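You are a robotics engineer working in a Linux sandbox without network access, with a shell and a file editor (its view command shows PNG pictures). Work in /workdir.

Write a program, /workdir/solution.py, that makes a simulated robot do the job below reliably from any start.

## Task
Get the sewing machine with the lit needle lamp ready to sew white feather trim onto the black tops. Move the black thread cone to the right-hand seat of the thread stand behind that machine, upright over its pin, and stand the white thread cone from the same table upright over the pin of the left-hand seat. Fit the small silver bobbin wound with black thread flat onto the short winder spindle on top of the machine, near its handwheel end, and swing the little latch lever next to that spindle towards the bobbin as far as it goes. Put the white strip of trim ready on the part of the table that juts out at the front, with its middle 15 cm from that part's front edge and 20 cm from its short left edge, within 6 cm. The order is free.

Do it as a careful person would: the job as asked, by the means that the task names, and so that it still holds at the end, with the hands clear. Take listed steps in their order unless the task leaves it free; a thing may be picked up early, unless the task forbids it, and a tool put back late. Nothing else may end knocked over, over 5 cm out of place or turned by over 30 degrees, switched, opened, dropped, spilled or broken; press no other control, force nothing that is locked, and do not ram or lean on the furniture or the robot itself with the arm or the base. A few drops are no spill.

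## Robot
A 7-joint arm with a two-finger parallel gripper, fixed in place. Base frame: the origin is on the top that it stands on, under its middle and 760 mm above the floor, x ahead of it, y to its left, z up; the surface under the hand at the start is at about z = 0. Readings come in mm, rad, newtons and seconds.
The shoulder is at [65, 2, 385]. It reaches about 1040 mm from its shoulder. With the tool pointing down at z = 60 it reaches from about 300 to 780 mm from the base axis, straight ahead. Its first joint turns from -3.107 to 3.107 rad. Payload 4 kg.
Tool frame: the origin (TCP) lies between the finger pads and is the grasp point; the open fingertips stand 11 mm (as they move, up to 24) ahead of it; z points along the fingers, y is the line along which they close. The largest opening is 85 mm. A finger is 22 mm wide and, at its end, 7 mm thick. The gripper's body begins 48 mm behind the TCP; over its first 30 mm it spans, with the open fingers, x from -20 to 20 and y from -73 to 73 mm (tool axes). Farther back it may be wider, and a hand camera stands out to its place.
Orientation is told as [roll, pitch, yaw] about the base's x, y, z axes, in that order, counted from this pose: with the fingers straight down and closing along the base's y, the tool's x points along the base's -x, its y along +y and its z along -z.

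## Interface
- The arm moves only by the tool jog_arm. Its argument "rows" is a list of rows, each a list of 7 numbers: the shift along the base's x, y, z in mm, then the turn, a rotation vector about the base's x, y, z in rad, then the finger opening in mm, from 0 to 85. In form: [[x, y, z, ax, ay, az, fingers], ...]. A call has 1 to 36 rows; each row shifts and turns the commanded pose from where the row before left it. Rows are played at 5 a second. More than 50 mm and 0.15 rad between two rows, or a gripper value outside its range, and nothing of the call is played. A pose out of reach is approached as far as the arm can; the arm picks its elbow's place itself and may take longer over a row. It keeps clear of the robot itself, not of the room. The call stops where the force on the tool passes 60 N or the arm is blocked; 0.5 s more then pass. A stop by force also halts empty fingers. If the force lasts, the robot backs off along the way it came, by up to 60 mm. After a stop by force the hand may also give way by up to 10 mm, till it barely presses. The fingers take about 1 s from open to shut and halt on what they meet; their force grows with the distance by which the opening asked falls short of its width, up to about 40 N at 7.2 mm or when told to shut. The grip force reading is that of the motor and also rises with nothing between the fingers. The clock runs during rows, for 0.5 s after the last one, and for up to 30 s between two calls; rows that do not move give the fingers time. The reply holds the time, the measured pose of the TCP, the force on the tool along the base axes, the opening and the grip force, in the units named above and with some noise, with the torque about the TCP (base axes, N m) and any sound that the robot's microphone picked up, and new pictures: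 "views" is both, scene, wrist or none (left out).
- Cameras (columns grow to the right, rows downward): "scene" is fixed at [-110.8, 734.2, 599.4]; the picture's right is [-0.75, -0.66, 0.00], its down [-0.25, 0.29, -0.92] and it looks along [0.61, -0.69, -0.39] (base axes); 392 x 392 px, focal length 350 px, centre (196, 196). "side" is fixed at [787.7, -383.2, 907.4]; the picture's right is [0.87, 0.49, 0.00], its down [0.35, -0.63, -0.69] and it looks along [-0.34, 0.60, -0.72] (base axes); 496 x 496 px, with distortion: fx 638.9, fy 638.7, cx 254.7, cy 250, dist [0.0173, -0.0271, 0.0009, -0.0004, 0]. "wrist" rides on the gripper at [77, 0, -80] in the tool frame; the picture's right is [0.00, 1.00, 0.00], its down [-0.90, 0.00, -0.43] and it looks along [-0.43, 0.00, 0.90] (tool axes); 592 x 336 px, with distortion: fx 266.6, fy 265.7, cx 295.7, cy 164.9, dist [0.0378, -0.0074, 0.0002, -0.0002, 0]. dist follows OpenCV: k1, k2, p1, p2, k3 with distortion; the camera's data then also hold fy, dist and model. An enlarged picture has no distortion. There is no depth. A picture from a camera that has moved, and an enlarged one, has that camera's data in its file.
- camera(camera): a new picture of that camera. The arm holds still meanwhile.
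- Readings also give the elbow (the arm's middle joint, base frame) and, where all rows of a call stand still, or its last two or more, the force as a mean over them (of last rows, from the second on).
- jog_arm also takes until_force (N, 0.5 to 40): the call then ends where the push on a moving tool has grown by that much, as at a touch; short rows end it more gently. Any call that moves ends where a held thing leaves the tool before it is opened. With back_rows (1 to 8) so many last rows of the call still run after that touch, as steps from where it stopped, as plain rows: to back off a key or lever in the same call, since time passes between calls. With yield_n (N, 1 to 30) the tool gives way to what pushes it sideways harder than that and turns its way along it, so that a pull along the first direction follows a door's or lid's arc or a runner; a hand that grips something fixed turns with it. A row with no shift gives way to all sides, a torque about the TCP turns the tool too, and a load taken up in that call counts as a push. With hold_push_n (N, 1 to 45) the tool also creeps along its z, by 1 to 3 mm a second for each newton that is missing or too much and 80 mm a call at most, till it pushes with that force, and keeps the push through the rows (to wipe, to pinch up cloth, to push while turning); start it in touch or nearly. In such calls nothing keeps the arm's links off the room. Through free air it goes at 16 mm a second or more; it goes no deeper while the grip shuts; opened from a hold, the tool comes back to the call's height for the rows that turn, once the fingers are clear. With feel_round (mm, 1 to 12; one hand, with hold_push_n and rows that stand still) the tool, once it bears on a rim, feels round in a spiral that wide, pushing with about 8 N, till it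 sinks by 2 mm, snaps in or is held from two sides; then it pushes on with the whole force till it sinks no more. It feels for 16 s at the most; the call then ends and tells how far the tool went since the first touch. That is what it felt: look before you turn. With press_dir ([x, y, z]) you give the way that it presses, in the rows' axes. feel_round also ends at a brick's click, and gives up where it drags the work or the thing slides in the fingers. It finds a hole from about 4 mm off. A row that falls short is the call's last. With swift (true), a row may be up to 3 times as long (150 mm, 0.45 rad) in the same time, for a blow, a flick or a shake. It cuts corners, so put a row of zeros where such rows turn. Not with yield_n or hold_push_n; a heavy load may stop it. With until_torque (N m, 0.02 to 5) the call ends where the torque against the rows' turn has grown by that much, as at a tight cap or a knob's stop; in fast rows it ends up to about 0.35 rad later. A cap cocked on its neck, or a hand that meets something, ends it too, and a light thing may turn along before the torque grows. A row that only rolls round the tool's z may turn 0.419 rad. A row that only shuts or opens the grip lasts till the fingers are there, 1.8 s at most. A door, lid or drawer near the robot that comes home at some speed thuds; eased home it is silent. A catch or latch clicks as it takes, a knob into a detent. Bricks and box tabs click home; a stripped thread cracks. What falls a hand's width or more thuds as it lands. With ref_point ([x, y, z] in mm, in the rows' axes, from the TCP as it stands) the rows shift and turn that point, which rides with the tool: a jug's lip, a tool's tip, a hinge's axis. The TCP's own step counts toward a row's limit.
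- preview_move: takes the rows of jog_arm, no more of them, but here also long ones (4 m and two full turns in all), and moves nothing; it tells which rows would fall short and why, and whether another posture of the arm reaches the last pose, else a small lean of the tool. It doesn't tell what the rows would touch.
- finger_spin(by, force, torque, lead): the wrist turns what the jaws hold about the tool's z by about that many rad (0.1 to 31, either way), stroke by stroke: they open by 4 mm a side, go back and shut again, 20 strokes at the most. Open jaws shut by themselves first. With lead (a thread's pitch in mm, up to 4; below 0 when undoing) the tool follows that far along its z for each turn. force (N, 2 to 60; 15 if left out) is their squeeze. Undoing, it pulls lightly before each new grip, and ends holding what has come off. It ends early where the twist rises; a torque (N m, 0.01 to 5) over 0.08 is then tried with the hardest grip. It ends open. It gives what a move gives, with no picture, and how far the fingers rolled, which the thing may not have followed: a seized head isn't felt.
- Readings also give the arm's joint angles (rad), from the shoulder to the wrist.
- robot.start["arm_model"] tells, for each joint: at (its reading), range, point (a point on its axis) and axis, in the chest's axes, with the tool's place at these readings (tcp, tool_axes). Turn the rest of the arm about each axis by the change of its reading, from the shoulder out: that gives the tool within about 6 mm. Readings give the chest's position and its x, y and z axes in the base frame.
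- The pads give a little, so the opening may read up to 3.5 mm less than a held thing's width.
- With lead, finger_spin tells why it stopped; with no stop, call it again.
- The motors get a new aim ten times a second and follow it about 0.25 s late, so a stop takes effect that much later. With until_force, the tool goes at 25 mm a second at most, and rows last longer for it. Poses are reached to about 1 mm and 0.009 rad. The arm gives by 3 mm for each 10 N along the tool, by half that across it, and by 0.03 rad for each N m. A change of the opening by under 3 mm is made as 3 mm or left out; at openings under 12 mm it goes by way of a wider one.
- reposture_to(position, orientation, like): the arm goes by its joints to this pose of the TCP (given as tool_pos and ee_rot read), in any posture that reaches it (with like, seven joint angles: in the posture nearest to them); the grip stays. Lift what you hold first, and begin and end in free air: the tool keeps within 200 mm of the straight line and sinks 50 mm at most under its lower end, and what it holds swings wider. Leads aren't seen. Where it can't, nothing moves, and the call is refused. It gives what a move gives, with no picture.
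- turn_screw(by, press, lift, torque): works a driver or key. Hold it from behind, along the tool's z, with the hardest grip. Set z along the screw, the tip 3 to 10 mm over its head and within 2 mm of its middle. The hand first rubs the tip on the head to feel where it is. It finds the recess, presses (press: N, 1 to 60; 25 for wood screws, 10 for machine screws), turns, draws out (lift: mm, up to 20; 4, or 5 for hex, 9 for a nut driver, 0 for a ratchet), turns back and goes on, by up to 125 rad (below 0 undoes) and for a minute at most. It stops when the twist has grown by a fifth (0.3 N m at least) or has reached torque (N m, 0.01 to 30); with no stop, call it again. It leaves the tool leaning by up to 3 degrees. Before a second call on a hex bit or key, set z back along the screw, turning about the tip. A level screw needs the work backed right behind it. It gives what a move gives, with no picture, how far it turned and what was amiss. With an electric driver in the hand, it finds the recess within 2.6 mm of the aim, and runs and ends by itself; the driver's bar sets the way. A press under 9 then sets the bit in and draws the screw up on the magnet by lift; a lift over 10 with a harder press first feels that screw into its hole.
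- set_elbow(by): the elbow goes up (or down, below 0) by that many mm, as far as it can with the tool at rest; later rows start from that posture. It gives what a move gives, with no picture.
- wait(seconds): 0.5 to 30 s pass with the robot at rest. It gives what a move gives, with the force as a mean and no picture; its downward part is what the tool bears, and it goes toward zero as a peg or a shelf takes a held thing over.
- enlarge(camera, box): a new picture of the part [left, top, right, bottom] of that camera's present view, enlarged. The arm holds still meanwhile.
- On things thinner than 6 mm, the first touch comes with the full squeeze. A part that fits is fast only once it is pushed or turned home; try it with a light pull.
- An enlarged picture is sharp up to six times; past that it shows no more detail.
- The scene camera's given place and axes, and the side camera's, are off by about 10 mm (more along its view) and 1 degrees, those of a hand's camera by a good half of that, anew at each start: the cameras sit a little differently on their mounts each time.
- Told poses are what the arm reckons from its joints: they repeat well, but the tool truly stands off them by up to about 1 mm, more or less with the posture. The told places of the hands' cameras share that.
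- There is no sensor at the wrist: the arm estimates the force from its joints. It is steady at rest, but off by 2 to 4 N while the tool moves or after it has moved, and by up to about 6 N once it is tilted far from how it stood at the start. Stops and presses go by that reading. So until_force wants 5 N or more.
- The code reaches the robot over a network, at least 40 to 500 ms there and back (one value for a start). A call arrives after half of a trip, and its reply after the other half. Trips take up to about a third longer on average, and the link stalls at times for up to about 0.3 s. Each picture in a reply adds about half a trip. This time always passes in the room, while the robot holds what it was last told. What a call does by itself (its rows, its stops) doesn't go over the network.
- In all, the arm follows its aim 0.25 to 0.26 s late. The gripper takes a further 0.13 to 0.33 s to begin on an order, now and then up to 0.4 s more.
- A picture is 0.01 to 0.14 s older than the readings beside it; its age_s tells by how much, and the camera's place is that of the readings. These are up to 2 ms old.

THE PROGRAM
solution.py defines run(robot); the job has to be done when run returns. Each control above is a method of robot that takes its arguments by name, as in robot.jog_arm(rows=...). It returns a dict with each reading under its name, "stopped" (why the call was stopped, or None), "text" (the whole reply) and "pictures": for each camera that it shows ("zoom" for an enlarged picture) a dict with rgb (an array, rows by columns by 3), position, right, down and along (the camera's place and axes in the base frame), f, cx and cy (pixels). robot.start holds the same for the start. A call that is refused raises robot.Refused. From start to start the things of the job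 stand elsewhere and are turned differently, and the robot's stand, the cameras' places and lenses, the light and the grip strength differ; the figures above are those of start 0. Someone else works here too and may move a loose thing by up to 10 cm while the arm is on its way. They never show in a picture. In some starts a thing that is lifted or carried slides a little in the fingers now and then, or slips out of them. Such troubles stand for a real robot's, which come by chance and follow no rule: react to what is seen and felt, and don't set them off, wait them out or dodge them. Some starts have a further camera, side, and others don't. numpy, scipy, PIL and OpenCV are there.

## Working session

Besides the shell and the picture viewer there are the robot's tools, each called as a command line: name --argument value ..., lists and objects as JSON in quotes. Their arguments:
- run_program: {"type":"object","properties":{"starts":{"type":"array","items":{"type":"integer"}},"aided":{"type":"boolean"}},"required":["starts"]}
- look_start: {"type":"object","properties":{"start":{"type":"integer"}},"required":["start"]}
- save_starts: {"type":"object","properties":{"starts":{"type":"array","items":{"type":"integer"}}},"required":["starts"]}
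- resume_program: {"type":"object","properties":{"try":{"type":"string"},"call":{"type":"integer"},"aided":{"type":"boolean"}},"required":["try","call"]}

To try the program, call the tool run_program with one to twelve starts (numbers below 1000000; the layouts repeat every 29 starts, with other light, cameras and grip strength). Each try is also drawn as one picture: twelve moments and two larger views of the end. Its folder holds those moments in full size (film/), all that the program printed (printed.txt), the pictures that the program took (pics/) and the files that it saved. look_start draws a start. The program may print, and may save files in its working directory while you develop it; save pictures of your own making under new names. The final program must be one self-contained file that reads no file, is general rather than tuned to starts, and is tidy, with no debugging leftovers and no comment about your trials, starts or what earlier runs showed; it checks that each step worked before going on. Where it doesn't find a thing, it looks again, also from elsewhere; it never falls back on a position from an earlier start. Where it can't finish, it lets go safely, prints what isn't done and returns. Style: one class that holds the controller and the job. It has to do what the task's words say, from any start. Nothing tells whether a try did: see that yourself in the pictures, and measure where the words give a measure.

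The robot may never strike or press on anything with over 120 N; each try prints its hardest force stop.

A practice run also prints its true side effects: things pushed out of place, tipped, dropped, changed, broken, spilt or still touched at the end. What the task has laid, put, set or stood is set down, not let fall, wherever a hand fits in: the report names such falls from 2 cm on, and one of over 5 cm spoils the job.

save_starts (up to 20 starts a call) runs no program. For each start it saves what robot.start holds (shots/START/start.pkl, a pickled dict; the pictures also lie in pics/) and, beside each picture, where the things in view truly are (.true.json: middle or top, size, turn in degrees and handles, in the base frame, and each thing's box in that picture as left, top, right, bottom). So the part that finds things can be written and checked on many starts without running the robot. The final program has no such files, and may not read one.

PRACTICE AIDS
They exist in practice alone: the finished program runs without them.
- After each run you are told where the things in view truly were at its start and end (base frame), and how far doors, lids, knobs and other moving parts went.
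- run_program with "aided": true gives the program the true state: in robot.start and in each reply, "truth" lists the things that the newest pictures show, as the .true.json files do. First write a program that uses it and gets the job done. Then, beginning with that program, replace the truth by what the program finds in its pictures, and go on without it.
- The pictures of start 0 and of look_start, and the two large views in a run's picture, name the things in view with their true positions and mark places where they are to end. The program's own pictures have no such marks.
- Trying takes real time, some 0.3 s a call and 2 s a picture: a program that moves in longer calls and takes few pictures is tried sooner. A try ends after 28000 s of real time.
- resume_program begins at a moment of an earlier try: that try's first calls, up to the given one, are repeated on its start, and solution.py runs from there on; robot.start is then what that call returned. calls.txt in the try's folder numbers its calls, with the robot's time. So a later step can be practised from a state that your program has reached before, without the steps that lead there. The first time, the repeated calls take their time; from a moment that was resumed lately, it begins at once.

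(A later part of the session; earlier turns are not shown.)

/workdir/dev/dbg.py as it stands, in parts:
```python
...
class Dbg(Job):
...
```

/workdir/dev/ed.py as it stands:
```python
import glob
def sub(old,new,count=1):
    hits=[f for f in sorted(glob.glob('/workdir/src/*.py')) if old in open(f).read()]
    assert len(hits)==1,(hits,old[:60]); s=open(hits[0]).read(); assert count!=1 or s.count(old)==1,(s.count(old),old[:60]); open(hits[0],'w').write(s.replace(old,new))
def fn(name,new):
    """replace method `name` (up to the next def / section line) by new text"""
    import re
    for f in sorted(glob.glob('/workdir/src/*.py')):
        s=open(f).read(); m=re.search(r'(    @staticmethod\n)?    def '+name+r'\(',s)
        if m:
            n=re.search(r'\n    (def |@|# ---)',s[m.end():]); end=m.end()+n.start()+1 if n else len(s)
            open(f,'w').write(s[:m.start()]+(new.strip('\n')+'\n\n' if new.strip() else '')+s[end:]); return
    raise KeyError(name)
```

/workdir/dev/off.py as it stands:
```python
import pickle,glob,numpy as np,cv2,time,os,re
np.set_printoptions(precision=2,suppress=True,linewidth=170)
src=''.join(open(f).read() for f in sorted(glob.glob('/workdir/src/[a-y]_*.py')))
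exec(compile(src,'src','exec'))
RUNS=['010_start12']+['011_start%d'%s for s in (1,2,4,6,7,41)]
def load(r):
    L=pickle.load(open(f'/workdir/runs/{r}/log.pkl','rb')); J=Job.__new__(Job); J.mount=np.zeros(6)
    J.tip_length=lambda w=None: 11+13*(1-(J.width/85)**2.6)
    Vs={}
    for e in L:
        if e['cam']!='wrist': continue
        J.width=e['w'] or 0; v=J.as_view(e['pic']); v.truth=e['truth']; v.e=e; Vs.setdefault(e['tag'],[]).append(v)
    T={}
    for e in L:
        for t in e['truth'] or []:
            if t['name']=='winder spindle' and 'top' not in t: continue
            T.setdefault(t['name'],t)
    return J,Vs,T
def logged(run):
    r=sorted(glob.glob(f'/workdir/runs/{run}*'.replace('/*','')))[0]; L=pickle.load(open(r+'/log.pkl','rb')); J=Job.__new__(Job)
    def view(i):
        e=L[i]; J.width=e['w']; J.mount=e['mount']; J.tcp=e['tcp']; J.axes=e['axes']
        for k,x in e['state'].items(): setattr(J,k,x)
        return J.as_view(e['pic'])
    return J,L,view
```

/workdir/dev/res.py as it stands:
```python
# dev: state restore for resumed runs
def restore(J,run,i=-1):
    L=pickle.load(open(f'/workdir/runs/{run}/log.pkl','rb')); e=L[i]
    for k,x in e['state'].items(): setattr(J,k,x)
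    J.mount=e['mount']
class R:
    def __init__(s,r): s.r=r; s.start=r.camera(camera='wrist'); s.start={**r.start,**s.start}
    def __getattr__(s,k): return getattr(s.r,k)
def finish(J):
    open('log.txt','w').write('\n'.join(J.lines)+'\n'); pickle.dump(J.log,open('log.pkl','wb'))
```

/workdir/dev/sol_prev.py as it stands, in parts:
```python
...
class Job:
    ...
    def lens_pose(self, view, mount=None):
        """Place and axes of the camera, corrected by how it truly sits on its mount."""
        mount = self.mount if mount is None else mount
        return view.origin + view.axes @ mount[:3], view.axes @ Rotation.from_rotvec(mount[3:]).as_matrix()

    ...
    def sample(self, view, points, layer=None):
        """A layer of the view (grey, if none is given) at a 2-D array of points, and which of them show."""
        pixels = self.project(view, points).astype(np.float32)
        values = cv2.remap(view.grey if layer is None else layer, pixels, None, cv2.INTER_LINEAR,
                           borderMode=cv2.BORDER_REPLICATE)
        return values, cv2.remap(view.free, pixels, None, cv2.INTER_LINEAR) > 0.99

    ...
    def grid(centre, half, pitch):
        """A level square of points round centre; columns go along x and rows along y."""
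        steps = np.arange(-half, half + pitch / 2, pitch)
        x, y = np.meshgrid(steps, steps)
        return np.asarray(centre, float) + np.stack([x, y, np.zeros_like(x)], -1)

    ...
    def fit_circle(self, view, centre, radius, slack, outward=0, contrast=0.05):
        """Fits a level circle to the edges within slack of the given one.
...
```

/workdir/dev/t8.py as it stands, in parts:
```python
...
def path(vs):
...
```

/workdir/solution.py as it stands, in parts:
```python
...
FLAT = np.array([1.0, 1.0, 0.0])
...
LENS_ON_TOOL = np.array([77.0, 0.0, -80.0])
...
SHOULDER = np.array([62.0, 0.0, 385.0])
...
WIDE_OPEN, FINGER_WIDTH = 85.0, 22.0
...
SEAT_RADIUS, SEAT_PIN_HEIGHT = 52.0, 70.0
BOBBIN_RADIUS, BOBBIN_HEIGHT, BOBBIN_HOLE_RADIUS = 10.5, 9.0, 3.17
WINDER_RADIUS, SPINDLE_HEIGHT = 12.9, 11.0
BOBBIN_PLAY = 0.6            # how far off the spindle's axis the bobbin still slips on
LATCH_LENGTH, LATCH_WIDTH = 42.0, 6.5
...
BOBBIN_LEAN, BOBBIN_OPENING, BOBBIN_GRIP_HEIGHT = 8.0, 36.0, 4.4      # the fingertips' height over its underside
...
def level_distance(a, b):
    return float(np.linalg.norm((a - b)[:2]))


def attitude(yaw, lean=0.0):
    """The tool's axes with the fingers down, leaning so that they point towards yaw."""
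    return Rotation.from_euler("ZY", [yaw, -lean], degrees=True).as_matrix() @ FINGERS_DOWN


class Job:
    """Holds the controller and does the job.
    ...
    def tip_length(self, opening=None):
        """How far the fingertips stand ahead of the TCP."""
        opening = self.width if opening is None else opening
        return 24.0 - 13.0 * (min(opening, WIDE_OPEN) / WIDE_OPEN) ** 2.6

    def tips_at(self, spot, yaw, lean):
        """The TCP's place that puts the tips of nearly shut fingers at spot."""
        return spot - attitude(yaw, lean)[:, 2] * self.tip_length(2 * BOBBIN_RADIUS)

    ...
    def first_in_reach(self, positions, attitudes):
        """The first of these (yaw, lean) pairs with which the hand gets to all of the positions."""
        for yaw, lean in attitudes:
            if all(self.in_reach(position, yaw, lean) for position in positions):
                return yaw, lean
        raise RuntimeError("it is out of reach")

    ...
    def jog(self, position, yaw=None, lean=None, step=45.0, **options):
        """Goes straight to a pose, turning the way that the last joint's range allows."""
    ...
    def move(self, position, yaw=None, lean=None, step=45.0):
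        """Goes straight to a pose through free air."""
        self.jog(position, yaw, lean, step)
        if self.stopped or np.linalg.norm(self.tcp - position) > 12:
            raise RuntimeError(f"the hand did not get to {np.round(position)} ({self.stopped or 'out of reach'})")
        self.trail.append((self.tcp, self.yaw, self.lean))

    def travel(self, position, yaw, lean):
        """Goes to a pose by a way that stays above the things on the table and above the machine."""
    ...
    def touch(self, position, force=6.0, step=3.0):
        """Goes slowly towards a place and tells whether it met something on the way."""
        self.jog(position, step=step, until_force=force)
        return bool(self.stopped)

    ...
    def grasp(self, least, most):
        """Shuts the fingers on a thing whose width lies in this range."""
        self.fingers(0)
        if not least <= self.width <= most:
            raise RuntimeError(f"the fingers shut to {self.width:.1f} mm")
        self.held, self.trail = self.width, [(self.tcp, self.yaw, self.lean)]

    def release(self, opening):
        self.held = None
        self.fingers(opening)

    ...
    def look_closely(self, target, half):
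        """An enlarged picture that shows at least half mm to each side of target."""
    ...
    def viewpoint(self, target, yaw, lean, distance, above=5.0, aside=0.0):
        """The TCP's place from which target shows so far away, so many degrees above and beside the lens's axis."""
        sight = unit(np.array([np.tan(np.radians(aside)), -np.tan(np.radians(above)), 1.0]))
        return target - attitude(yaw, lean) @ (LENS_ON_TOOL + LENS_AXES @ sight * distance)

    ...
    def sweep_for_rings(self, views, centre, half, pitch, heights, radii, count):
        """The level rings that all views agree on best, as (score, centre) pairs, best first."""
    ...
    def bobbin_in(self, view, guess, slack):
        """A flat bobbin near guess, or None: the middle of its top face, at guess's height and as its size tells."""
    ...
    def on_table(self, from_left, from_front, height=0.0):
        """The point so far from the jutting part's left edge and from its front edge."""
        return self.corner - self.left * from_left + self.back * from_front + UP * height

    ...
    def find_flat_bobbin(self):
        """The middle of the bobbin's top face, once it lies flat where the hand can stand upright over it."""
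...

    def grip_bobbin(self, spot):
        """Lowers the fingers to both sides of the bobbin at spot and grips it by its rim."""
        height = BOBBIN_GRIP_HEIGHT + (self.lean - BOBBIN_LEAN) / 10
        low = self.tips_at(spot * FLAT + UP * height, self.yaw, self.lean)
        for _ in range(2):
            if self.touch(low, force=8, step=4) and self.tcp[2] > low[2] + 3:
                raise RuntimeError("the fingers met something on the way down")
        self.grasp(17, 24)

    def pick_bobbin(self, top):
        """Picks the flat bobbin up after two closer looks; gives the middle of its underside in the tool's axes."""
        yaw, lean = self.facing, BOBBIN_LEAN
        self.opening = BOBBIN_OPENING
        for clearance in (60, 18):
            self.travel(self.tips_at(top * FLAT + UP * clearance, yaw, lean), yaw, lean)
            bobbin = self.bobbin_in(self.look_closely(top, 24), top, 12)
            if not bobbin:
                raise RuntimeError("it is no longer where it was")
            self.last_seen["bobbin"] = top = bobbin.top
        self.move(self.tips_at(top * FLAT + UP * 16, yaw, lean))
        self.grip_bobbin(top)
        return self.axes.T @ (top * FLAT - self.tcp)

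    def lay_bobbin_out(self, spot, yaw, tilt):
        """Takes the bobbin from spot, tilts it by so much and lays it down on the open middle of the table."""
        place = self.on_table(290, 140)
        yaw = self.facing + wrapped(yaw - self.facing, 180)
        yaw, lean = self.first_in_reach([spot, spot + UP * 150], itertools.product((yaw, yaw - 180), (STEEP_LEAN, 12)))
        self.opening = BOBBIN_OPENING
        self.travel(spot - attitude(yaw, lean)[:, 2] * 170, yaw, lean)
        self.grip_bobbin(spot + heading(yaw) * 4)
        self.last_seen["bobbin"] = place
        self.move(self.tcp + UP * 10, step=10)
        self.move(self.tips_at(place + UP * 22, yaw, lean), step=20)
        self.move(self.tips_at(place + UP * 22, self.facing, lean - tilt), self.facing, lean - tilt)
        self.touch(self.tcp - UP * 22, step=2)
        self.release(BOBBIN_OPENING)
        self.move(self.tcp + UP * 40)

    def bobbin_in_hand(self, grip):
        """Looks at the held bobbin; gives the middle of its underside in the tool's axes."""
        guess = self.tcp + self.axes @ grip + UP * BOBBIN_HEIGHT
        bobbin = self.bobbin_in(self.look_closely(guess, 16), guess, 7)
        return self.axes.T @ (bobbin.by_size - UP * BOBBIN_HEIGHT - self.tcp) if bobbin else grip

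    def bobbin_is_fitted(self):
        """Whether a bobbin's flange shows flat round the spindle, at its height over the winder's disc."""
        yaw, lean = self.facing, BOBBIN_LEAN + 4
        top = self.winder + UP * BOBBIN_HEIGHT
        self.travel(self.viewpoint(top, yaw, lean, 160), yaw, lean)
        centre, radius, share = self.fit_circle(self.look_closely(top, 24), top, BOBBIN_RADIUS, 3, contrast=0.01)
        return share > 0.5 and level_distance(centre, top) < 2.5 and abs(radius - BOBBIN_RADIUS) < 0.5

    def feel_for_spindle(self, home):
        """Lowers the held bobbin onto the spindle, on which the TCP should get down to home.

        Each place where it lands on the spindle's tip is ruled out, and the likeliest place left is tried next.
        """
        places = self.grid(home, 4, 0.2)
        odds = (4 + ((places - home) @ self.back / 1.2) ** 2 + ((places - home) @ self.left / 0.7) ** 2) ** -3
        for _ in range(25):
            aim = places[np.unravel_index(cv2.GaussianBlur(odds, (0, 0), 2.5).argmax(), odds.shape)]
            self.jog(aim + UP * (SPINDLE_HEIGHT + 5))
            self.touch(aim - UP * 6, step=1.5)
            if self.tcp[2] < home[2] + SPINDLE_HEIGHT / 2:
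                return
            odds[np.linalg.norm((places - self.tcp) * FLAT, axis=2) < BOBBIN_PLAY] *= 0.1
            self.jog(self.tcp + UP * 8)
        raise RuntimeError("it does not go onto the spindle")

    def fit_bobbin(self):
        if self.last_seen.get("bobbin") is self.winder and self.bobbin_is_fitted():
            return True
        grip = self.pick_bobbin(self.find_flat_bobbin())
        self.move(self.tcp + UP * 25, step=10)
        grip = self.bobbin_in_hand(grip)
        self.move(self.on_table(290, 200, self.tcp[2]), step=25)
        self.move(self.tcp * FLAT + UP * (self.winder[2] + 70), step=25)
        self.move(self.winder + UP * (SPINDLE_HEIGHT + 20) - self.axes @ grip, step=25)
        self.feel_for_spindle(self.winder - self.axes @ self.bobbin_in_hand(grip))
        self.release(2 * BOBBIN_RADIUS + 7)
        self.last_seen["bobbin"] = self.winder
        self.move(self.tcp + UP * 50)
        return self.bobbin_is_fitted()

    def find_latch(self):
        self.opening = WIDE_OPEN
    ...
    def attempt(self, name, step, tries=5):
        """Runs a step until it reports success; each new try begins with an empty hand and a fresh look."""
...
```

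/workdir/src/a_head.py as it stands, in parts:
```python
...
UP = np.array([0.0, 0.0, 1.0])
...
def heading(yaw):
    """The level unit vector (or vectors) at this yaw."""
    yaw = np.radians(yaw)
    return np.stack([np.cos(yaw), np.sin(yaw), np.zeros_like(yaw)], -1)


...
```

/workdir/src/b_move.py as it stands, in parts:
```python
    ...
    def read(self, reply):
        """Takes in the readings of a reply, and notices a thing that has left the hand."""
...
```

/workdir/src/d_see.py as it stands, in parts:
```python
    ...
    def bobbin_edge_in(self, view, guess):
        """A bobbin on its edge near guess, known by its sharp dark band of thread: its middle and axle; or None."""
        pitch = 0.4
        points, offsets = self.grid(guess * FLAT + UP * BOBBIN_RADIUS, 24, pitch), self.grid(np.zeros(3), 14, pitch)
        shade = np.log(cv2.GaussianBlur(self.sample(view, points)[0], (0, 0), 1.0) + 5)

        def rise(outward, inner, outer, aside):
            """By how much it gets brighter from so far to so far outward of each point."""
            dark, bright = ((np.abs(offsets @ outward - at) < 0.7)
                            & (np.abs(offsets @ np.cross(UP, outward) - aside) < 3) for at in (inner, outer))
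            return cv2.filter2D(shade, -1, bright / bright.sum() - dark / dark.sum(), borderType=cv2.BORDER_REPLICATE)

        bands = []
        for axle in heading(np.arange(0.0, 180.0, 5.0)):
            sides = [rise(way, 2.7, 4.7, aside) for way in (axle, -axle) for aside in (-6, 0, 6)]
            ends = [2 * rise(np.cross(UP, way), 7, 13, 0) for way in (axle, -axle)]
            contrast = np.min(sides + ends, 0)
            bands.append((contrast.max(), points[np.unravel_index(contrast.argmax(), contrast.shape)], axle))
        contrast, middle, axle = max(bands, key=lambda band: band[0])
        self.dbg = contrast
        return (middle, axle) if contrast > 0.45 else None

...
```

```bash
cd /workdir && cat > dev/fs4.py <<'E'
import glob,re,sys,numpy as np
sys.path.insert(0,'/workdir/dev')
from off import *
V=np.array([.7071,-.7071,0]);U=np.array([.7071,.7071,0]); T=lambda d:np.array([d@V,d@U,d[2]])
for f in sorted(glob.glob('/workdir/runs/0[34]*/log.txt')):
    r=f.split('/')[-2]; Ls=open(f).read().split('\n')
    idx=[k for k,l in enumerate(Ls) if 'feel_for_spindle touch' in l]
    if not idx: continue
    P=lambda l: np.array(eval(re.search(r'\[[-\d., ]+\]',l).group()))
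    k=idx[0]
    while '= bobbin_in_hand' not in Ls[k]: k-=1
    grip=P(Ls[k]); j=k
    while ' PIC ' not in Ls[j]: j-=1
    i=int(Ls[j].split()[2]); J,L,view=logged(r); v=view(i)
    home=J.winder-J.axes@grip
    g0=[P(l) for l in Ls[:k] if '= bobbin_in_hand' in l][-1]
    last=P(Ls[idx[-1]]); first=P(Ls[idx[0]])
    print(f'{r:12s} n={len(idx):2d} ok-home',T(last-home),'tip',np.round(first[2]-home[2],1),'grip',grip,'g0',g0,'mount',J.mount[:3],np.degrees(J.mount[3:4]))
E
python dev/fs4.py
```

```text
038_start23  n= 3 ok-home [0.64 0.04 0.05] tip 10.9 grip [ 0.71 -0.12 27.51] g0 [ 0.82 -0.45 27.71] mount [ 0.15 -2.44 -4.33] [0.]
038_start26  n= 3 ok-home [ 1.64  0.67 -0.72] tip 9.9 grip [ 0.73 -0.41 28.77] g0 [ 0.73 -0.41 28.77] mount [-6.82  2.73 18.96] [0.16]
038_start33  n= 2 ok-home [ 0.88 -0.26 -1.04] tip 10.1 grip [-0.02 -0.44 27.7 ] g0 [ 0.27 -0.62 27.88] mount [  0.22   6.33 -12.74] [-0.51]
038_start34  n= 6 ok-home [ 0.79  0.03 -0.27] tip 10.6 grip [ 1.31 -0.91 27.53] g0 [ 0.93 -0.56 27.7 ] mount [-3.3  -1.67  4.26] [0.46]
038_start65  n= 2 ok-home [ 1.23 -0.06 -0.98] tip 9.9 grip [-0.31 -0.09 29.94] g0 [-0.14  0.37 29.42] mount [-0.14  2.59 -5.29] [-0.12]
038_start70  n= 3 ok-home [ 0.28  0.26 -0.67] tip 10.2 grip [ 0.57  0.05 27.96] g0 [ 0.12  0.2  27.86] mount [  0.49  -0.8  -11.2 ] [0.48]
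040_start81  n=15 ok-home [-0.6  -0.71  9.06] tip 9.7 grip [-1.03  0.32 27.39] g0 [ 0.99  0.59 26.35] mount [ -1.07  -1.64 -10.55] [0.26]
040_start82  n= 1 ok-home [-0.15  0.58 -0.93] tip -0.9 grip [-0.16  0.56 29.  ] g0 [-0.29  0.78 29.19] mount [ 1.18 -5.41  0.94] [-0.53]
040_start83  n= 1 ok-home [ 0.22  0.14 -0.8 ] tip -0.8 grip [ 0.83 -0.6  28.73] g0 [ 0.69 -0.59 28.69] mount [ 0.21 -0.11  0.32] [-0.04]
040_start84  n= 1 ok-home [0.54 0.54 0.25] tip 0.2 grip [ 0.82  0.72 27.68] g0 [ 0.9   0.85 27.71] mount [-4.53 -2.32  3.43] [0.17]
040_start85  n= 6 ok-home [ 1.49 -0.18 -0.63] tip 10.6 grip [ 0.14  1.11 28.67] g0 [ 0.19  1.05 29.05] mount [-3.39  0.99  0.2 ] [0.14]
040_start86  n= 1 ok-home [0.22 0.45 0.31] tip 0.3 grip [ 1.5  -1.26 26.33] g0 [ 2.44 -1.27 25.52] mount [-0.06  5.73 -5.43] [0.1]
040_start87  n= 1 ok-home [ 0.67  0.68 -0.67] tip -0.7 grip [ 1.17  0.69 27.64] g0 [ 0.59  0.96 28.26] mount [-3.77  3.13 -9.49] [-0.06]
040_start88  n= 4 ok-home [ 1.18  0.87 -0.9 ] tip 10.0 grip [ 1.1   0.15 28.17] g0 [ 1.28  0.1  27.41] mount [-4.71 -0.64  4.02] [-0.47]
040_start89  n= 2 ok-home [ 0.12  0.2  -0.26] tip 10.7 grip [ 1.05 -0.53 27.05] g0 [ 1.07 -0.37 26.67] mount [-5.68  3.91 -3.22] [-0.24]
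040_start99  n= 5 ok-home [ 1.4   0.15 -1.55] tip 9.5 grip [-0.06 -0.14 27.97] g0 [-0.06 -0.14 27.97] mount [-6.34  0.32  0.35] [0.25]
```

```bash
cd /workdir && sed -i '/self.dbg = contrast/d' src/d_see.py && sed -i 's/return (middle, axle) if contrast > 0.45 else None/return (middle, axle) if contrast > 0.4 else None/' src/d_see.py && cat > dev/fs5.py <<'E'
import glob,re,sys,numpy as np
sys.path.insert(0,'/workdir/dev')
from off import *
V=np.array([.7071,-.7071,0]);U=np.array([.7071,.7071,0]); T=lambda d:np.array([d@V,d@U,d[2]])
ims=[];R=[]
for f in sorted(glob.glob('/workdir/runs/0[34]*/log.txt')):
    r=f.split('/')[-2]; Ls=open(f).read().split('\n')
    idx=[k for k,l in enumerate(Ls) if 'feel_for_spindle touch' in l]
    if not idx: continue
    P=lambda l: np.array(eval(re.search(r'\[[-\d., ]+\]',l).group()))
    k=idx[0]
    while '= bobbin_in_hand' not in Ls[k]: k-=1
    grip=P(Ls[k]); j=k
    while ' PIC ' not in Ls[j]: j-=1
    i=int(Ls[j].split()[2]); J,L,view=logged(r); v=view(i)
    last=P(Ls[idx[-1]]); first=P(Ls[idx[0]]); o=J.lens_pose(v)[0]
    guess=J.tcp+J.axes@grip+UP*9
    h,hr,hs=J.fit_circle(v,guess,3.17,1.2,1,0.015); m,mr,ms=J.fit_circle(v,guess,10.5,2.0,0,0.01)
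    zc=first[2] if len(idx)>1 else last[2]+11
    ztop=J.winder[2]+11+9+J.tcp[2]-zc
    est={'hole':o+(h-o)*3.17/hr,'rim':o+(m-o)*10.5/mr,'holeZ':o+(h-o)*(ztop-o[2])/(h[2]-o[2]),'rimZ':o+(m-o)*(ztop-o[2])/(m[2]-o[2])}
    if r=='040_start81': last=np.array([646.3,272.9,252.6])
    e={k:T(last-(J.winder-(x-UP*9-J.tcp))) for k,x in est.items()}
    print(f'{r:12s} n={len(idx):2d} sh {hs:.2f} {ms:.2f}',*[f'{k} {x}' for k,x in e.items()]); R.append(list(e.values()))
    im=J.sample(v,J.grid(guess,13,0.125),v.rgb)[0][...,::-1].astype(np.uint8).copy()
    for c,rad in((h,hr),(m,mr)):
        for a in range(0,360,15): p=(c+heading(float(a))*rad-guess+13)/0.125; im[int(round(p[1]))%len(im),int(round(p[0]))%len(im)]=(0,255,255)
    ims.append(im)
R=np.array(R); print('mean',R.mean(0).tolist()); print('std\n',R.std(0))
while len(ims)%6: ims.append(ims[0]*0)
cv2.imwrite('/workdir/dev/a.png',np.vstack([np.hstack(ims[k:k+6]) for k in range(0,len(ims),6)]))
E
python dev/fs5.py
```

```text
038_start23  n= 3 sh 0.79 0.58 hole [0.65 0.04 0.04] rim [-3.07 -0.12  3.22] holeZ [0.59 0.04 0.1 ] rimZ [ 0.21 -0.15  0.1 ]
038_start26  n= 3 sh 0.38 0.47 hole [0.82 0.13 0.56] rim [0.25 0.05 1.07] holeZ [0.99 0.14 0.4 ] rimZ [0.95 0.12 0.4 ]
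038_start33  n= 2 sh 0.89 0.74 hole [ 0.82 -0.26 -0.97] rim [-2.43 -0.32  2.2 ] holeZ [ 0.03 -0.26 -0.1 ] rimZ [-0.34 -0.32 -0.1 ]
038_start34  n= 6 sh 0.78 0.54 hole [ 0.82  0.03 -0.31] rim [-2.12 -0.02  2.19] holeZ [0.39 0.01 0.1 ] rimZ [0.07 0.08 0.1 ]
038_start65  n= 2 sh 0.83 0.60 hole [ 1.21 -0.05 -0.97] rim [-2.71 -0.03  2.67] holeZ [ 0.17 -0.06  0.1 ] rimZ [-0.23 -0.01  0.1 ]
038_start70  n= 3 sh 0.75 0.60 hole [ 0.29  0.26 -0.68] rim [-3.74  0.2   2.97] holeZ [-0.49  0.26  0.1 ] rimZ [-0.9   0.17  0.1 ]
040_start81  n=15 sh 0.81 0.68 hole [ 2.69  0.21 -1.53] rim [ 4.63 -0.06 -3.47] holeZ [ 1.34  0.19 -0.2 ] rimZ [ 1.28 -0.1  -0.2 ]
040_start82  n= 1 sh 0.81 0.56 hole [-0.16  0.58 -0.92] rim [-4.1  0.6  2.3] holeZ [-1.18  0.59  0.  ] rimZ [-1.57  0.58  0.  ]
040_start83  n= 1 sh 0.81 0.53 hole [ 0.25  0.15 -0.83] rim [-3.68  0.15  2.58] holeZ [-0.61  0.16  0.  ] rimZ [-1.02  0.12  0.  ]
040_start84  n= 1 sh 0.81 0.60 hole [0.57 0.55 0.22] rim [-4.02  0.96  4.35] holeZ [0.81 0.56 0.  ] rimZ [0.63 1.21 0.  ]
040_start85  n= 6 sh 0.81 0.64 hole [ 1.28 -0.19 -0.43] rim [-5.81 -0.24  5.89] holeZ [ 1.05 -0.21 -0.2 ] rimZ [ 0.29  0.09 -0.2 ]
040_start86  n= 1 sh 0.92 0.61 hole [0.2  0.46 0.33] rim [-3.62  0.56  3.99] holeZ [ 0.51  0.46 -0.  ] rimZ [ 0.11  0.59 -0.  ]
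040_start87  n= 1 sh 0.82 0.69 hole [ 0.66  0.68 -0.65] rim [-5.3   0.54  4.97] holeZ [ 0.04  0.65 -0.  ] rimZ [-0.62  0.77 -0.  ]
040_start88  n= 4 sh 0.62 0.57 hole [ 1.18  0.87 -0.91] rim [-2.44  0.83  2.21] holeZ [0.13 0.81 0.1 ] rimZ [-0.25  0.96  0.1 ]
040_start89  n= 2 sh 0.86 0.62 hole [ 0.14  0.2  -0.27] rim [-2.62  0.05  2.2 ] holeZ [-0.12  0.19  0.  ] rimZ [-0.54  0.19  0.  ]
040_start99  n= 5 sh 0.47 0.49 hole [ 0.37  0.45 -0.7 ] rim [-3.5   0.29  2.7 ] holeZ [-0.25  0.4  -0.1 ] rimZ [-0.63  0.5  -0.1 ]
mean [[0.7368968464343773, 0.2554249878039671, -0.5008040408898538], [-2.768574701543117, 0.21328942938444118, 2.625521165775135], [0.2123004103685196, 0.24557074840208856, 0.018750000000004263], [-0.1598094563384379, 0.29891896441024446, 0.018750000000004263]]
std
 [[0.64 0.31 0.55]
 [2.33 0.37 1.97]
 [0.65 0.3  0.14]
 [0.72 0.41 0.14]]
```

View /workdir/dev/a.png

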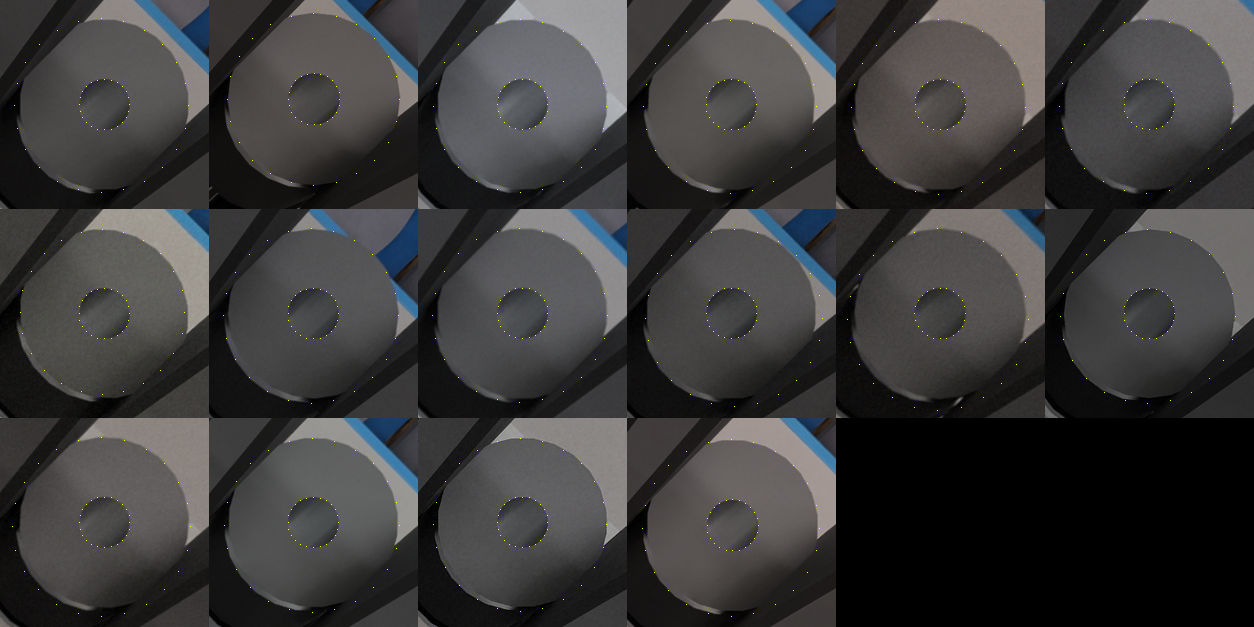

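```bash
cd /workdir && for r in runs/0[234]*; do if grep -q "slipped" $r/printed.txt 2>/dev/null; then echo "$(basename $r): $(grep -h 'slipped' $r/printed.txt | cut -d: -f1 | tr '\n' ',') $(grep -h 'left the tool' $r/log.txt | sed 's/  */ /g' | grep -o '\. [a-z_]* [a-z_]* \[[^]]*\]' | cut -c3- | tr '\n' ' ') => $(grep -h 'ready\|Not done' $r/printed.txt)"; fi; done; ls -d runs/0[234]* | wc -l
```

```text
021_start2: the white cone, seat_cone move [335.8, 344.4, 238.7]  => The machine is ready.
021_start6: the white cone,the bobbin, seat_cone move [333.4, 360.0, 259.0] fit_bobbin move [504.3, 399.4, 214.1]  => The machine is ready.
022_start8: the black cone,the white cone,the white cone, seat_cone move [724.0, 34.1, 431.5] seat_cone move [316.7, 398.6, 223.2] seat_cone move [311.2, 390.2, 221.5]  => Not done: the trim.
023_start8: the black cone,the white cone, seat_cone move [724.8, 33.9, 430.0] seat_cone move [508.3, 232.4, 433.5]  => The machine is ready.
030_start13:     raise RuntimeError("it slipped out of the fingers"),RuntimeError, _run_code move [412.6, 382.7, 76.8]  => 
034_start22: the white cone, seat_cone move [377.8, 306.1, 333.0]  => The machine is ready.
034_start25: the white cone, seat_cone move [431.6, 346.1, 361.6]  => The machine is ready.
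037_start70: the black cone, seat_cone move [689.1, -4.2, 431.0]  => Not done: the trim.
037_start71: the bobbin, fit_bobbin move [454.9, 343.9, 185.3]  => The machine is ready.
037_start79: the bobbin, fit_bobbin move [421.6, 309.6, 53.8]  => The machine is ready.
038_start34: the black cone, seat_cone move [723.3, 31.2, 431.9]  => The machine is ready.
038_start70: the bobbin,the trim, fit_bobbin move [387.3, 272.6, 117.4]  => The machine is ready.
040_start81: the bobbin, fit_bobbin feel_for_spindle [642.3, 274.3, 271.1]  => Not done: the bobbin.
040_start85: the white cone, seat_cone move [402.4, 286.8, 431.7]  => The machine is ready.
040_start89: the white cone, seat_cone move [333.9, 344.9, 207.9]  => The machine is ready.
65
```

```bash
cd /workdir/dev && cp -r ../src bak/src_0700 && python - <<'E'
from ed import *
sub("10.5, 9.0, 3.17","10.5, 9.0, 3.15")
fn('feel_for_spindle','''    def feel_for_spindle(self, home):
        """Lowers the held bobbin onto the spindle, on which the TCP should get down to home.

        Each place where it lands on the spindle's tip is ruled out, and the likeliest place left is tried next.
        The height of the first landing tells how far off home is along the camera's line of sight.
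        """
        sight = self.axes @ (UP * self.tip_length() - LENS_ON_TOOL)
        places = self.grid(home, 6, 0.2)
        untried = np.ones(places.shape[:2])
        for count in range(25):
            odds = untried * (4 + ((places - home) @ self.back) ** 2 + ((places - home) @ self.left / 0.6) ** 2) ** -3
            aim = places[np.unravel_index(cv2.GaussianBlur(odds, (0, 0), 2.5).argmax(), odds.shape)]
            self.jog(aim + UP * (SPINDLE_HEIGHT + 5))
            self.touch(aim - UP * 6, step=1.5)
            if self.tcp[2] < home[2] + SPINDLE_HEIGHT / 2:
                return
            if count == 0:
                home = home + sight / sight[2] * np.clip(self.tcp[2] - SPINDLE_HEIGHT - home[2], -2.5, 2.5)
            untried[np.linalg.norm((places - self.tcp) * FLAT, axis=2) < BOBBIN_PLAY] *= 0.1
            self.jog(self.tcp + UP * 8)
        raise RuntimeError("it does not go onto the spindle")
''')
fn('grip_bobbin','''    def grip_bobbin(self, underside):
        """Lowers the fingers to both sides of the bobbin and grips it by its rim."""
        height = BOBBIN_GRIP_HEIGHT + (self.lean - BOBBIN_LEAN) / 10
        low = self.tips_at(underside + UP * height, self.yaw, self.lean)
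        for _ in range(2):
            if self.touch(low, force=8, step=4) and self.tcp[2] > low[2] + 3:
                raise RuntimeError("the fingers met something on the way down")
        self.grasp(17, 24)
''')
fn('pick_bobbin','''    def pick_bobbin(self, top, yaw):
        """Picks the flat bobbin up after two closer looks; gives the middle of its underside in the tool's axes."""
        self.opening = BOBBIN_OPENING
        for clearance in (50, 9):
            self.travel(self.tips_at(top + UP * clearance, yaw, BOBBIN_LEAN), yaw, BOBBIN_LEAN)
            bobbin = self.bobbin_in(self.look_closely(top, 24), top, 12)
            if not bobbin:
                raise RuntimeError("it is no longer where it was")
            self.last_seen["bobbin"] = top = bobbin.top
        self.move(self.tips_at(top + UP * 7, yaw, BOBBIN_LEAN))
        self.grip_bobbin(top - UP * BOBBIN_HEIGHT)
        grip = self.axes.T @ (top - UP * BOBBIN_HEIGHT - self.tcp)
        self.move(self.tcp + UP * 25, step=10)
        return self.bobbin_in_hand(grip)

    def pick_bobbin_off_table(self):
        grip = self.pick_bobbin(self.find_flat_bobbin(), self.facing)
        self.move(self.on_table(290, 200, self.tcp[2]), step=25)
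        return grip

    def pick_bobbin_off_machine(self):
        """Picks up a bobbin that has dropped flat on the machine's top, if there is one, keeping clear of the latch."""
        self.opening = WIDE_OPEN
        views = []
        for aside in (-14, 14):
            self.travel(self.viewpoint(self.winder, self.facing, 16, 200, 15, aside), self.facing, 16)
            views.append(self.look_closely(self.winder, 70))
        rings = self.sweep_for_rings(views, self.winder, 100, 0.5, self.winder[2] + np.arange(-15.0, 12.0),
                                     (BOBBIN_HOLE_RADIUS, BOBBIN_RADIUS), 2)
        top = next((ring for score, ring in rings if score > 0.5 and level_distance(ring, self.winder) > 10), None)
        if top is None:
            return None
        end, way = self.find_latch()
        obstacles = [self.winder, *(end - way * along for along in np.linspace(0, LATCH_LENGTH, 7))]

        def clearance(yaw):
            return min(level_distance(top + heading(yaw + side) * BOBBIN_OPENING / 2, obstacle)
                       for side in (-90, 90) for obstacle in obstacles)

        yaws = sorted(self.facing + np.arange(-120.0, 50.0, 15.0), key=clearance, reverse=True)
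        yaw, _ = self.first_in_reach([top + UP * 70], [(yaw, BOBBIN_LEAN) for yaw in yaws])
        return self.pick_bobbin(top, yaw)
''')
sub("self.grip_bobbin(spot + heading(yaw) * 4)","self.grip_bobbin(spot * FLAT + heading(yaw) * 4)")
fn('fit_bobbin','''    def fit_bobbin(self):
        grip = None
        if "bobbin" in self.last_seen and self.last_seen["bobbin"][2] > self.winder[2] / 2:
            if self.bobbin_is_fitted():
                return True
            grip = self.pick_bobbin_off_machine()
        if grip is None:
            grip = self.pick_bobbin_off_table()
        self.move(self.tcp * FLAT + UP * (self.winder[2] + 70), self.facing, step=25)
        self.last_seen["bobbin"] = self.winder
        self.move(self.winder + UP * (SPINDLE_HEIGHT + 20) - self.axes @ grip, step=25)
        self.feel_for_spindle(self.winder - self.axes @ self.bobbin_in_hand(grip))
        self.release(2 * BOBBIN_RADIUS + 7)
        self.move(self.tcp + UP * 50)
        return self.bobbin_is_fitted()
''')
E
cat > x5.py <<'E'
def run(robot):
    J=Dbg(R(robot)); run=open('/workdir/dev/which.txt').read().strip(); restore(J,run)
    J.last_seen['bobbin']=J.winder
    try:
        print(J.attempt('bobbin',J.fit_bobbin,3))
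    finally: finish(J)
E
python - <<'E'
import sys; sys.path.insert(0,'/workdir/dev')
from off import *
J=Job.__new__(Job)
for sh in (-50,0,50):
    w=np.array([647,272,226.])+sh*heading(45.)
    for a in (-14,14):
        p=J.viewpoint(w,-45,16,200,15,a); print(sh,p,np.linalg.norm(p-310*attitude(-45,16)[:,2]-SHOULDER))
E
cd ..; grep -n "" runs/040_start81/calls.txt | awk -F'[ :]+' '1' | grep -n "23[0-6]\.[0-9]" | head; grep -n "" runs/037_start33/calls.txt | head -3; grep -n "left the tool\|clear_hand\|fit_bobbin" runs/037_start33/log.txt | sed 's/  */ /g' | cut -c1-170 | head -20; echo 040_start81 > dev/which.txt; cat src/[a-z]_*.py dev/dbg.py dev/res.py dev/x5.py > solution.py
```

```text
-50 [651.27 263.24 344.22] 671.266607247088
-50 [585.05 197.02 344.22] 588.6051651038165
0 [686.63 298.6  344.22] 716.5058755624663
0 [620.4  232.37 344.22] 632.3545927497842
50 [721.98 333.95 344.22] 762.340134996221
50 [655.76 267.73 344.22] 676.9701777453714
156:156:156 230.6 s jog_arm
157:157:157 232.3 s jog_arm
158:158:158 234.7 s jog_arm
159:159:159 236.4 s jog_arm
160:160:160 236.6 s camera
1:1 2.1 s jog_arm
2:2 3.8 s reposture_to
3:3 5.0 s jog_arm
146: 136.8 . fit_bobbin move [428.5, 386.6, 52.8] w 20.7 [('bobbin', [431.0, 386.0, 30.0], 0)] q 1.0 1.0 0.3 1.5 -0.1 0.6 1.6
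150: 138.6 . fit_bobbin move [418.4, 306.4, 52.5] w 20.7 [('bobbin', [421.0, 306.0, 30.0], 1)] q 0.9 0.9 0.2 1.8 -0.1 0.5 1.7
151: 141.3 . fit_bobbin move [418.8, 306.8, 296.9] w 20.7 [('bobbin', [421.0, 306.0, 274.0], 0)] q 1.0 0.5 0.3 1.6 -0.0 1.1 1.6
152: 144.1 . fit_bobbin move [642.7, 275.0, 284.1] w 20.7 [('bobbin', [645.0, 274.0, 262.0], 0)] q 0.6 0.9 0.3 0.9 -0.1 1.3 1.9
156: 145.4 . fit_bobbin move [642.9, 274.5, 272.2] w 20.7 [('bobbin', [646.0, 273.0, 250.0], 0)] q 0.6 0.9 0.3 0.9 -0.1 1.3 1.9
157: 147.7 . fit_bobbin touch [643.8, 274.6, 264.3] w 20.7 stopped in row 8: the force on the tool changed by as much as was aske [('bobbin', [647.0, 273.0, 242.0], 0)] q
158: 162.6 . _run_code fit_bobbin [635.8, 284.2, 250.6] w 19.2 stopped in row 5: it sank and bears again, or is held from two sides; [('bobbin', [639.0, 283.0, 231.0], 32
160: 165.0 . fit_bobbin move [635.8, 283.6, 301.0] w 28.9 [('bobbin', [637.0, 284.0, 230.0], 21)] q 0.6 0.9 0.3 0.9 -0.1 1.4 1.9
204: 178.9 . clear_hand fingers [305.5, 165.2, 400.0] w 85.1 q 0.5 0.1 0.2 1.9 -0.3 1.4 2.1
205: 180.4 . _run_code clear_hand [306.0, 164.9, 480.4] w 85.1 q 0.5 0.0 0.2 1.6 -0.2 1.6 2.0
206: 181.5 . clear_hand fingers [305.7, 164.8, 479.8] w 85.1 q 0.5 0.0 0.2 1.6 -0.2 1.6 2.0
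247: 214.7 . clear_hand fingers [497.2, 258.4, 27.0] w 11.8 q 1.1 1.1 0.6 2.1 0.6 -0.3 1.7
248: 216.2 . _run_code clear_hand [491.8, 259.0, 103.6] w 12.6 ('F', [-10.0, 4.0, -5.0]) q 1.0 0.8 0.5 2.1 0.8 -0.1 1.7
249: 219.1 . clear_hand fingers [488.0, 264.6, 102.1] w 83.6 ('F', [-7.0, 8.0, -2.0]) q 1.0 0.8 0.5 2.1 0.8 -0.1 1.7
310: 238.6 . clear_hand fingers [306.5, 163.4, 399.7] w 84.7 q 0.2 0.1 -0.1 1.9 -0.2 1.3 2.1
311: 240.2 . _run_code clear_hand [306.4, 163.8, 479.8] w 84.7 q 0.2 0.0 -0.1 1.6 -0.2 1.6 2.0
312: 241.3 . clear_hand fingers [306.3, 163.8, 479.4] w 84.7 q 0.2 0.0 -0.1 1.6 -0.2 1.6 2.0
361: 252.8 . clear_hand fingers [306.1, 166.1, 400.0] w 84.7 q 0.2 0.1 -0.1 1.9 -0.2 1.3 2.1
362: 254.3 . _run_code clear_hand [306.2, 165.6, 480.0] w 84.7 q 0.2 0.0 -0.1 1.6 -0.2 1.6 2.0
363: 255.4 . clear_hand fingers [306.2, 165.7, 479.8] w 84.7 q 0.2 0.0 -0.1 1.6 -0.2 1.6 2.0
```

```bash
cd /workdir && sed -i 's/for aside in (-14, 14):/for aside in (6, 30):/' src/e_job.py && cat src/[a-z]_*.py dev/dbg.py dev/res.py dev/x5.py > solution.py; grep -n "16[5-7]\.[0-9] s" runs/037_start33/calls.txt
```

```text
114:114 165.0 s jog_arm
115:115 165.9 s jog_arm
116:116 166.1 s enlarge
117:117 167.1 s jog_arm
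118:118 167.2 s enlarge
```

resume_program --try "040_start81" --call 158 --aided true

```text
start 81: the program ran to its end; ended at 238 s after 4 calls; force stops 0; side effects: none; picture: runs/041_start81/film.png
truly, at the start (base frame, mm): thread cone middle [725.0, 32.0, 318.0], turned -135.0 degrees; thread stand second seat top [583.0, -67.0, 260.0], turned -135.0 degrees; thread cone middle [363.0, 332.0, 58.0], turned -156.0 degrees; thread stand first seat top [725.0, 32.0, 260.0], turned -135.0 degrees; bobbin middle [478.0, 371.0, 5.0], turned 19.0 degrees; winder spindle top [647.0, 272.0, 226.0], turned -135.0 degrees; bobbin winder latch middle [629.0, 248.0, 233.0], turned to 0.0 degrees (shut 0.0, open 26.0); feather trim middle [212.0, 141.0, 1.0], its own corners [[114.0, 222.0, 1.0], [296.0, 46.0, 2.0], [315.0, 70.0, 1.0], [137.0, 241.0, 1.0]], 100% lying open; sewing table front strip top [134.0, 120.0, 0.0], turned -135.0 degrees; power switch middle [561.0, 277.0, 176.0], turned to 14.0 degrees (shut -14.0, open 14.0); needle lamp button middle [585.0, 300.0, 176.0], slid to -0.0 (shut 0.0, open 3.0); winder spindle middle [647.0, 272.0, 225.0], turned to 0.0 degrees (shut 0.0, open 360.0); sew button middle [606.0, 321.0, 176.0], slid to -0.0 (shut 0.0, open 3.0); handwheel middle [547.0, 172.0, 150.0], turned to 0.0 degrees (shut 0.0, open 360.0)
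truly, at the end (base frame, mm): thread cone middle [581.0, -66.0, 318.0], turned -135.0 degrees; thread stand second seat top [583.0, -67.0, 260.0], turned -135.0 degrees; thread cone middle [727.0, 30.0, 318.0], turned -157.0 degrees; thread stand first seat top [725.0, 32.0, 260.0], turned -135.0 degrees; bobbin middle [626.0, 289.0, 227.0], turned 75.0 degrees; winder spindle top [647.0, 272.0, 226.0], turned -135.0 degrees; bobbin winder latch middle [629.0, 248.0, 233.0], turned to 0.0 degrees (shut 0.0, open 26.0); feather trim middle [212.0, 141.0, 1.0], its own corners [[114.0, 222.0, 1.0], [296.0, 46.0, 2.0], [315.0, 70.0, 1.0], [137.0, 241.0, 1.0]], 100% lying open; sewing table front strip top [134.0, 120.0, 0.0], turned -135.0 degrees; winder spindle middle [647.0, 272.0, 225.0], turned to 149.3 degrees (shut 0.0, open 360.0); sew button middle [606.0, 321.0, 176.0], slid to -0.0 (shut 0.0, open 3.0); needle lamp button middle [585.0, 300.0, 176.0], slid to -0.0 (shut 0.0, open 3.0); power switch middle [561.0, 277.0, 176.0], turned to 14.0 degrees (shut -14.0, open 14.0); handwheel middle [547.0, 172.0, 150.0], turned to 0.0 degrees (shut 0.0, open 360.0); stitch length dial middle [582.0, 295.0, 98.0], turned to 0.0 degrees (shut -90.0, open 90.0); reverse lever middle [552.0, 297.0, 56.0], turned to -0.0 degrees (shut 0.0, open 24.0)
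truly, parts that move: bobbin winder latch turns from 0 (shut) to 26 (open) degrees: 0 at the start, 0 to 0 on the way, 0 at the end; power switch turns from -14 (shut) to 14 (open) degrees: 14 at the start, 14 to 14 on the way, 14 at the end; needle lamp button slides from 0 (shut) to 3 (open) mm: -0 at the start, -0 to -0 on the way, -0 at the end; winder spindle turns from 0 (shut) to 360 (open) degrees: 0 at the start, 0 to 149.3 on the way, 149.3 at the end; sew button slides from 0 (shut) to 3 (open) mm: -0 at the start, -0 to -0 on the way, -0 at the end; handwheel turns from 0 (shut) to 360 (open) degrees: 0 at the start, 0 to 0 on the way, 0 at the end; stitch length dial turns from -90 (shut) to 90 (open) degrees: 0 at the start, 0 to 0 on the way, 0 at the end; reverse lever turns from 0 (shut) to 24 (open) degrees: -0 at the start, -0 to -0 on the way, -0 at the end
True
```

```bash
cd /workdir && ls runs/041_start81 runs/018_start2; cat runs/041_start81/log.txt | sed 's/  */ /g' | cut -c1-150; cat > dev/tf.py <<'E'
import sys; sys.path.insert(0,'/workdir/dev')
from off import *
ims=[]
for f in sorted(glob.glob('/workdir/runs/0[2-9]*/log.txt')):
    r=f.split('/')[-2]; Ls=open(f).read().split('\n')
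    idx=[int(l.split()[2]) for l in Ls if ' PIC ' in l and 'bobbin_is_fitted' in l]
    if not idx: continue
    J,L,view=logged(r)
    for i in idx:
        v=view(i); top=J.winder+UP*9
        c,rad,sh=J.fit_circle(v,top,10.5,3,contrast=0.01)
        im=J.sample(v,J.grid(top,20,0.4),v.rgb)[0][...,::-1].astype(np.uint8).copy()
        cv2.putText(im,f"{r[1:3]}_{r[9:]} {sh:.2f}",(2,10),0,0.35,(0,255,255),1); cv2.putText(im,f"{rad:.1f} {level_distance(c,top):.1f}",(2,96),0,0.35,(0,255,255),1); ims.append(im)
while len(ims)%12: ims.append(ims[0]*0)
cv2.imwrite('/workdir/dev/a.png',np.vstack([np.hstack(ims[k:k+12]) for k in range(0,len(ims),12)]))
E
python dev/tf.py
```

```text
runs/018_start2:
calls.txt
film
film.png
log.pkl
log.txt
pics
printed.txt
solution.py

runs/041_start81:
calls.txt
film
film.png
log.pkl
log.txt
pics
printed.txt
solution.py
 234.7 . __init__ __init__ [641.9, 274.4, 351.0] w 85.2 [('bobbin', [626.0, 289.0, 227.0], 180)] q 0.6 0.9 0.3 0.7 -0.1 1.5 1.9
 236.1 . bobbin_is_fitted travel [652.6, 267.1, 340.6] w 85.2 [('bobbin', [626.0, 289.0, 227.0], 180)] q 0.6 0.9 0.3 0.8 -0.0 1.5 1.9
 237.2 . travel move [651.4, 267.1, 308.2] w 85.2 [('bobbin', [626.0, 289.0, 227.0], 180)] q 0.6 0.9 0.3 0.9 -0.0 1.4 1.9
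 237.2 PIC 0 bobbin_is_fitted
 237.2 = bobbin_is_fitted True
```

View /workdir/dev/a.png

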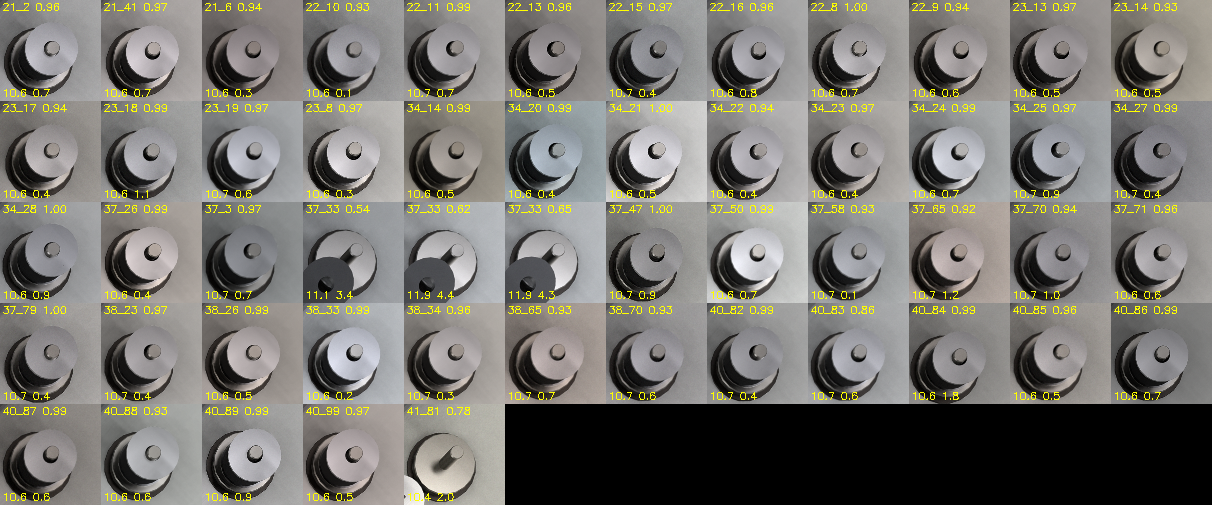

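```bash
cd /workdir/dev && python - <<'E'
from ed import *
fn('bobbin_is_fitted','''    def bobbin_is_fitted(self):
        """Whether a bobbin's flange shows flat round the spindle and at the right height, with its thread below it."""
        yaw, lean = self.facing, BOBBIN_LEAN + 4
        top = self.winder + UP * BOBBIN_HEIGHT
        self.travel(self.viewpoint(top, yaw, lean, 160), yaw, lean)
        view = self.look_closely(top, 24)
        centre, radius, share = self.fit_circle(view, top, BOBBIN_RADIUS, 3, contrast=0.01)
        band = centre - heading(yaw + np.arange(-40.0, 41.0, 5.0)) * radius - UP * np.arange(3.0, 7.0)[:, None, None]
        return (share > 0.7 and level_distance(centre, top) < 2.5 and abs(radius - BOBBIN_RADIUS) < 0.5
                and np.median(self.sample(view, band)[0]) < 0.4 * np.median(view.grey))
''')
E
cat > tf2.py <<'E'
import sys; sys.path.insert(0,'/workdir/dev')
from off import *
out=[]
for f in sorted(glob.glob('/workdir/runs/0[2-9]*/log.txt')):
    r=f.split('/')[-2]; Ls=open(f).read().split('\n')
    idx=[int(l.split()[2]) for l in Ls if ' PIC ' in l and 'bobbin_is_fitted' in l]
    if not idx: continue
    J,L,view=logged(r)
    for i in idx:
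        v=view(i); top=J.winder+UP*9
        c,rad,sh=J.fit_circle(v,top,10.5,3,contrast=0.01)
        band = c - heading(J.facing + np.arange(-40.0, 41.0, 5.0)) * rad - UP * np.arange(3.0, 7.0)[:, None, None]
        out.append((round(float(np.median(J.sample(v,band)[0])/np.median(v.grey)),2),r))
print(sorted(out)[-8:])
E
python tf2.py; cd ..; cat src/[a-z]_*.py dev/dbg.py dev/res.py dev/x5.py > solution.py
```

```text
[(0.14, '040_start99'), (0.15, '023_start8'), (0.15, '034_start21'), (0.15, '037_start50'), (0.43, '037_start33'), (0.44, '037_start33'), (0.46, '037_start33'), (1.25, '041_start81')]
```

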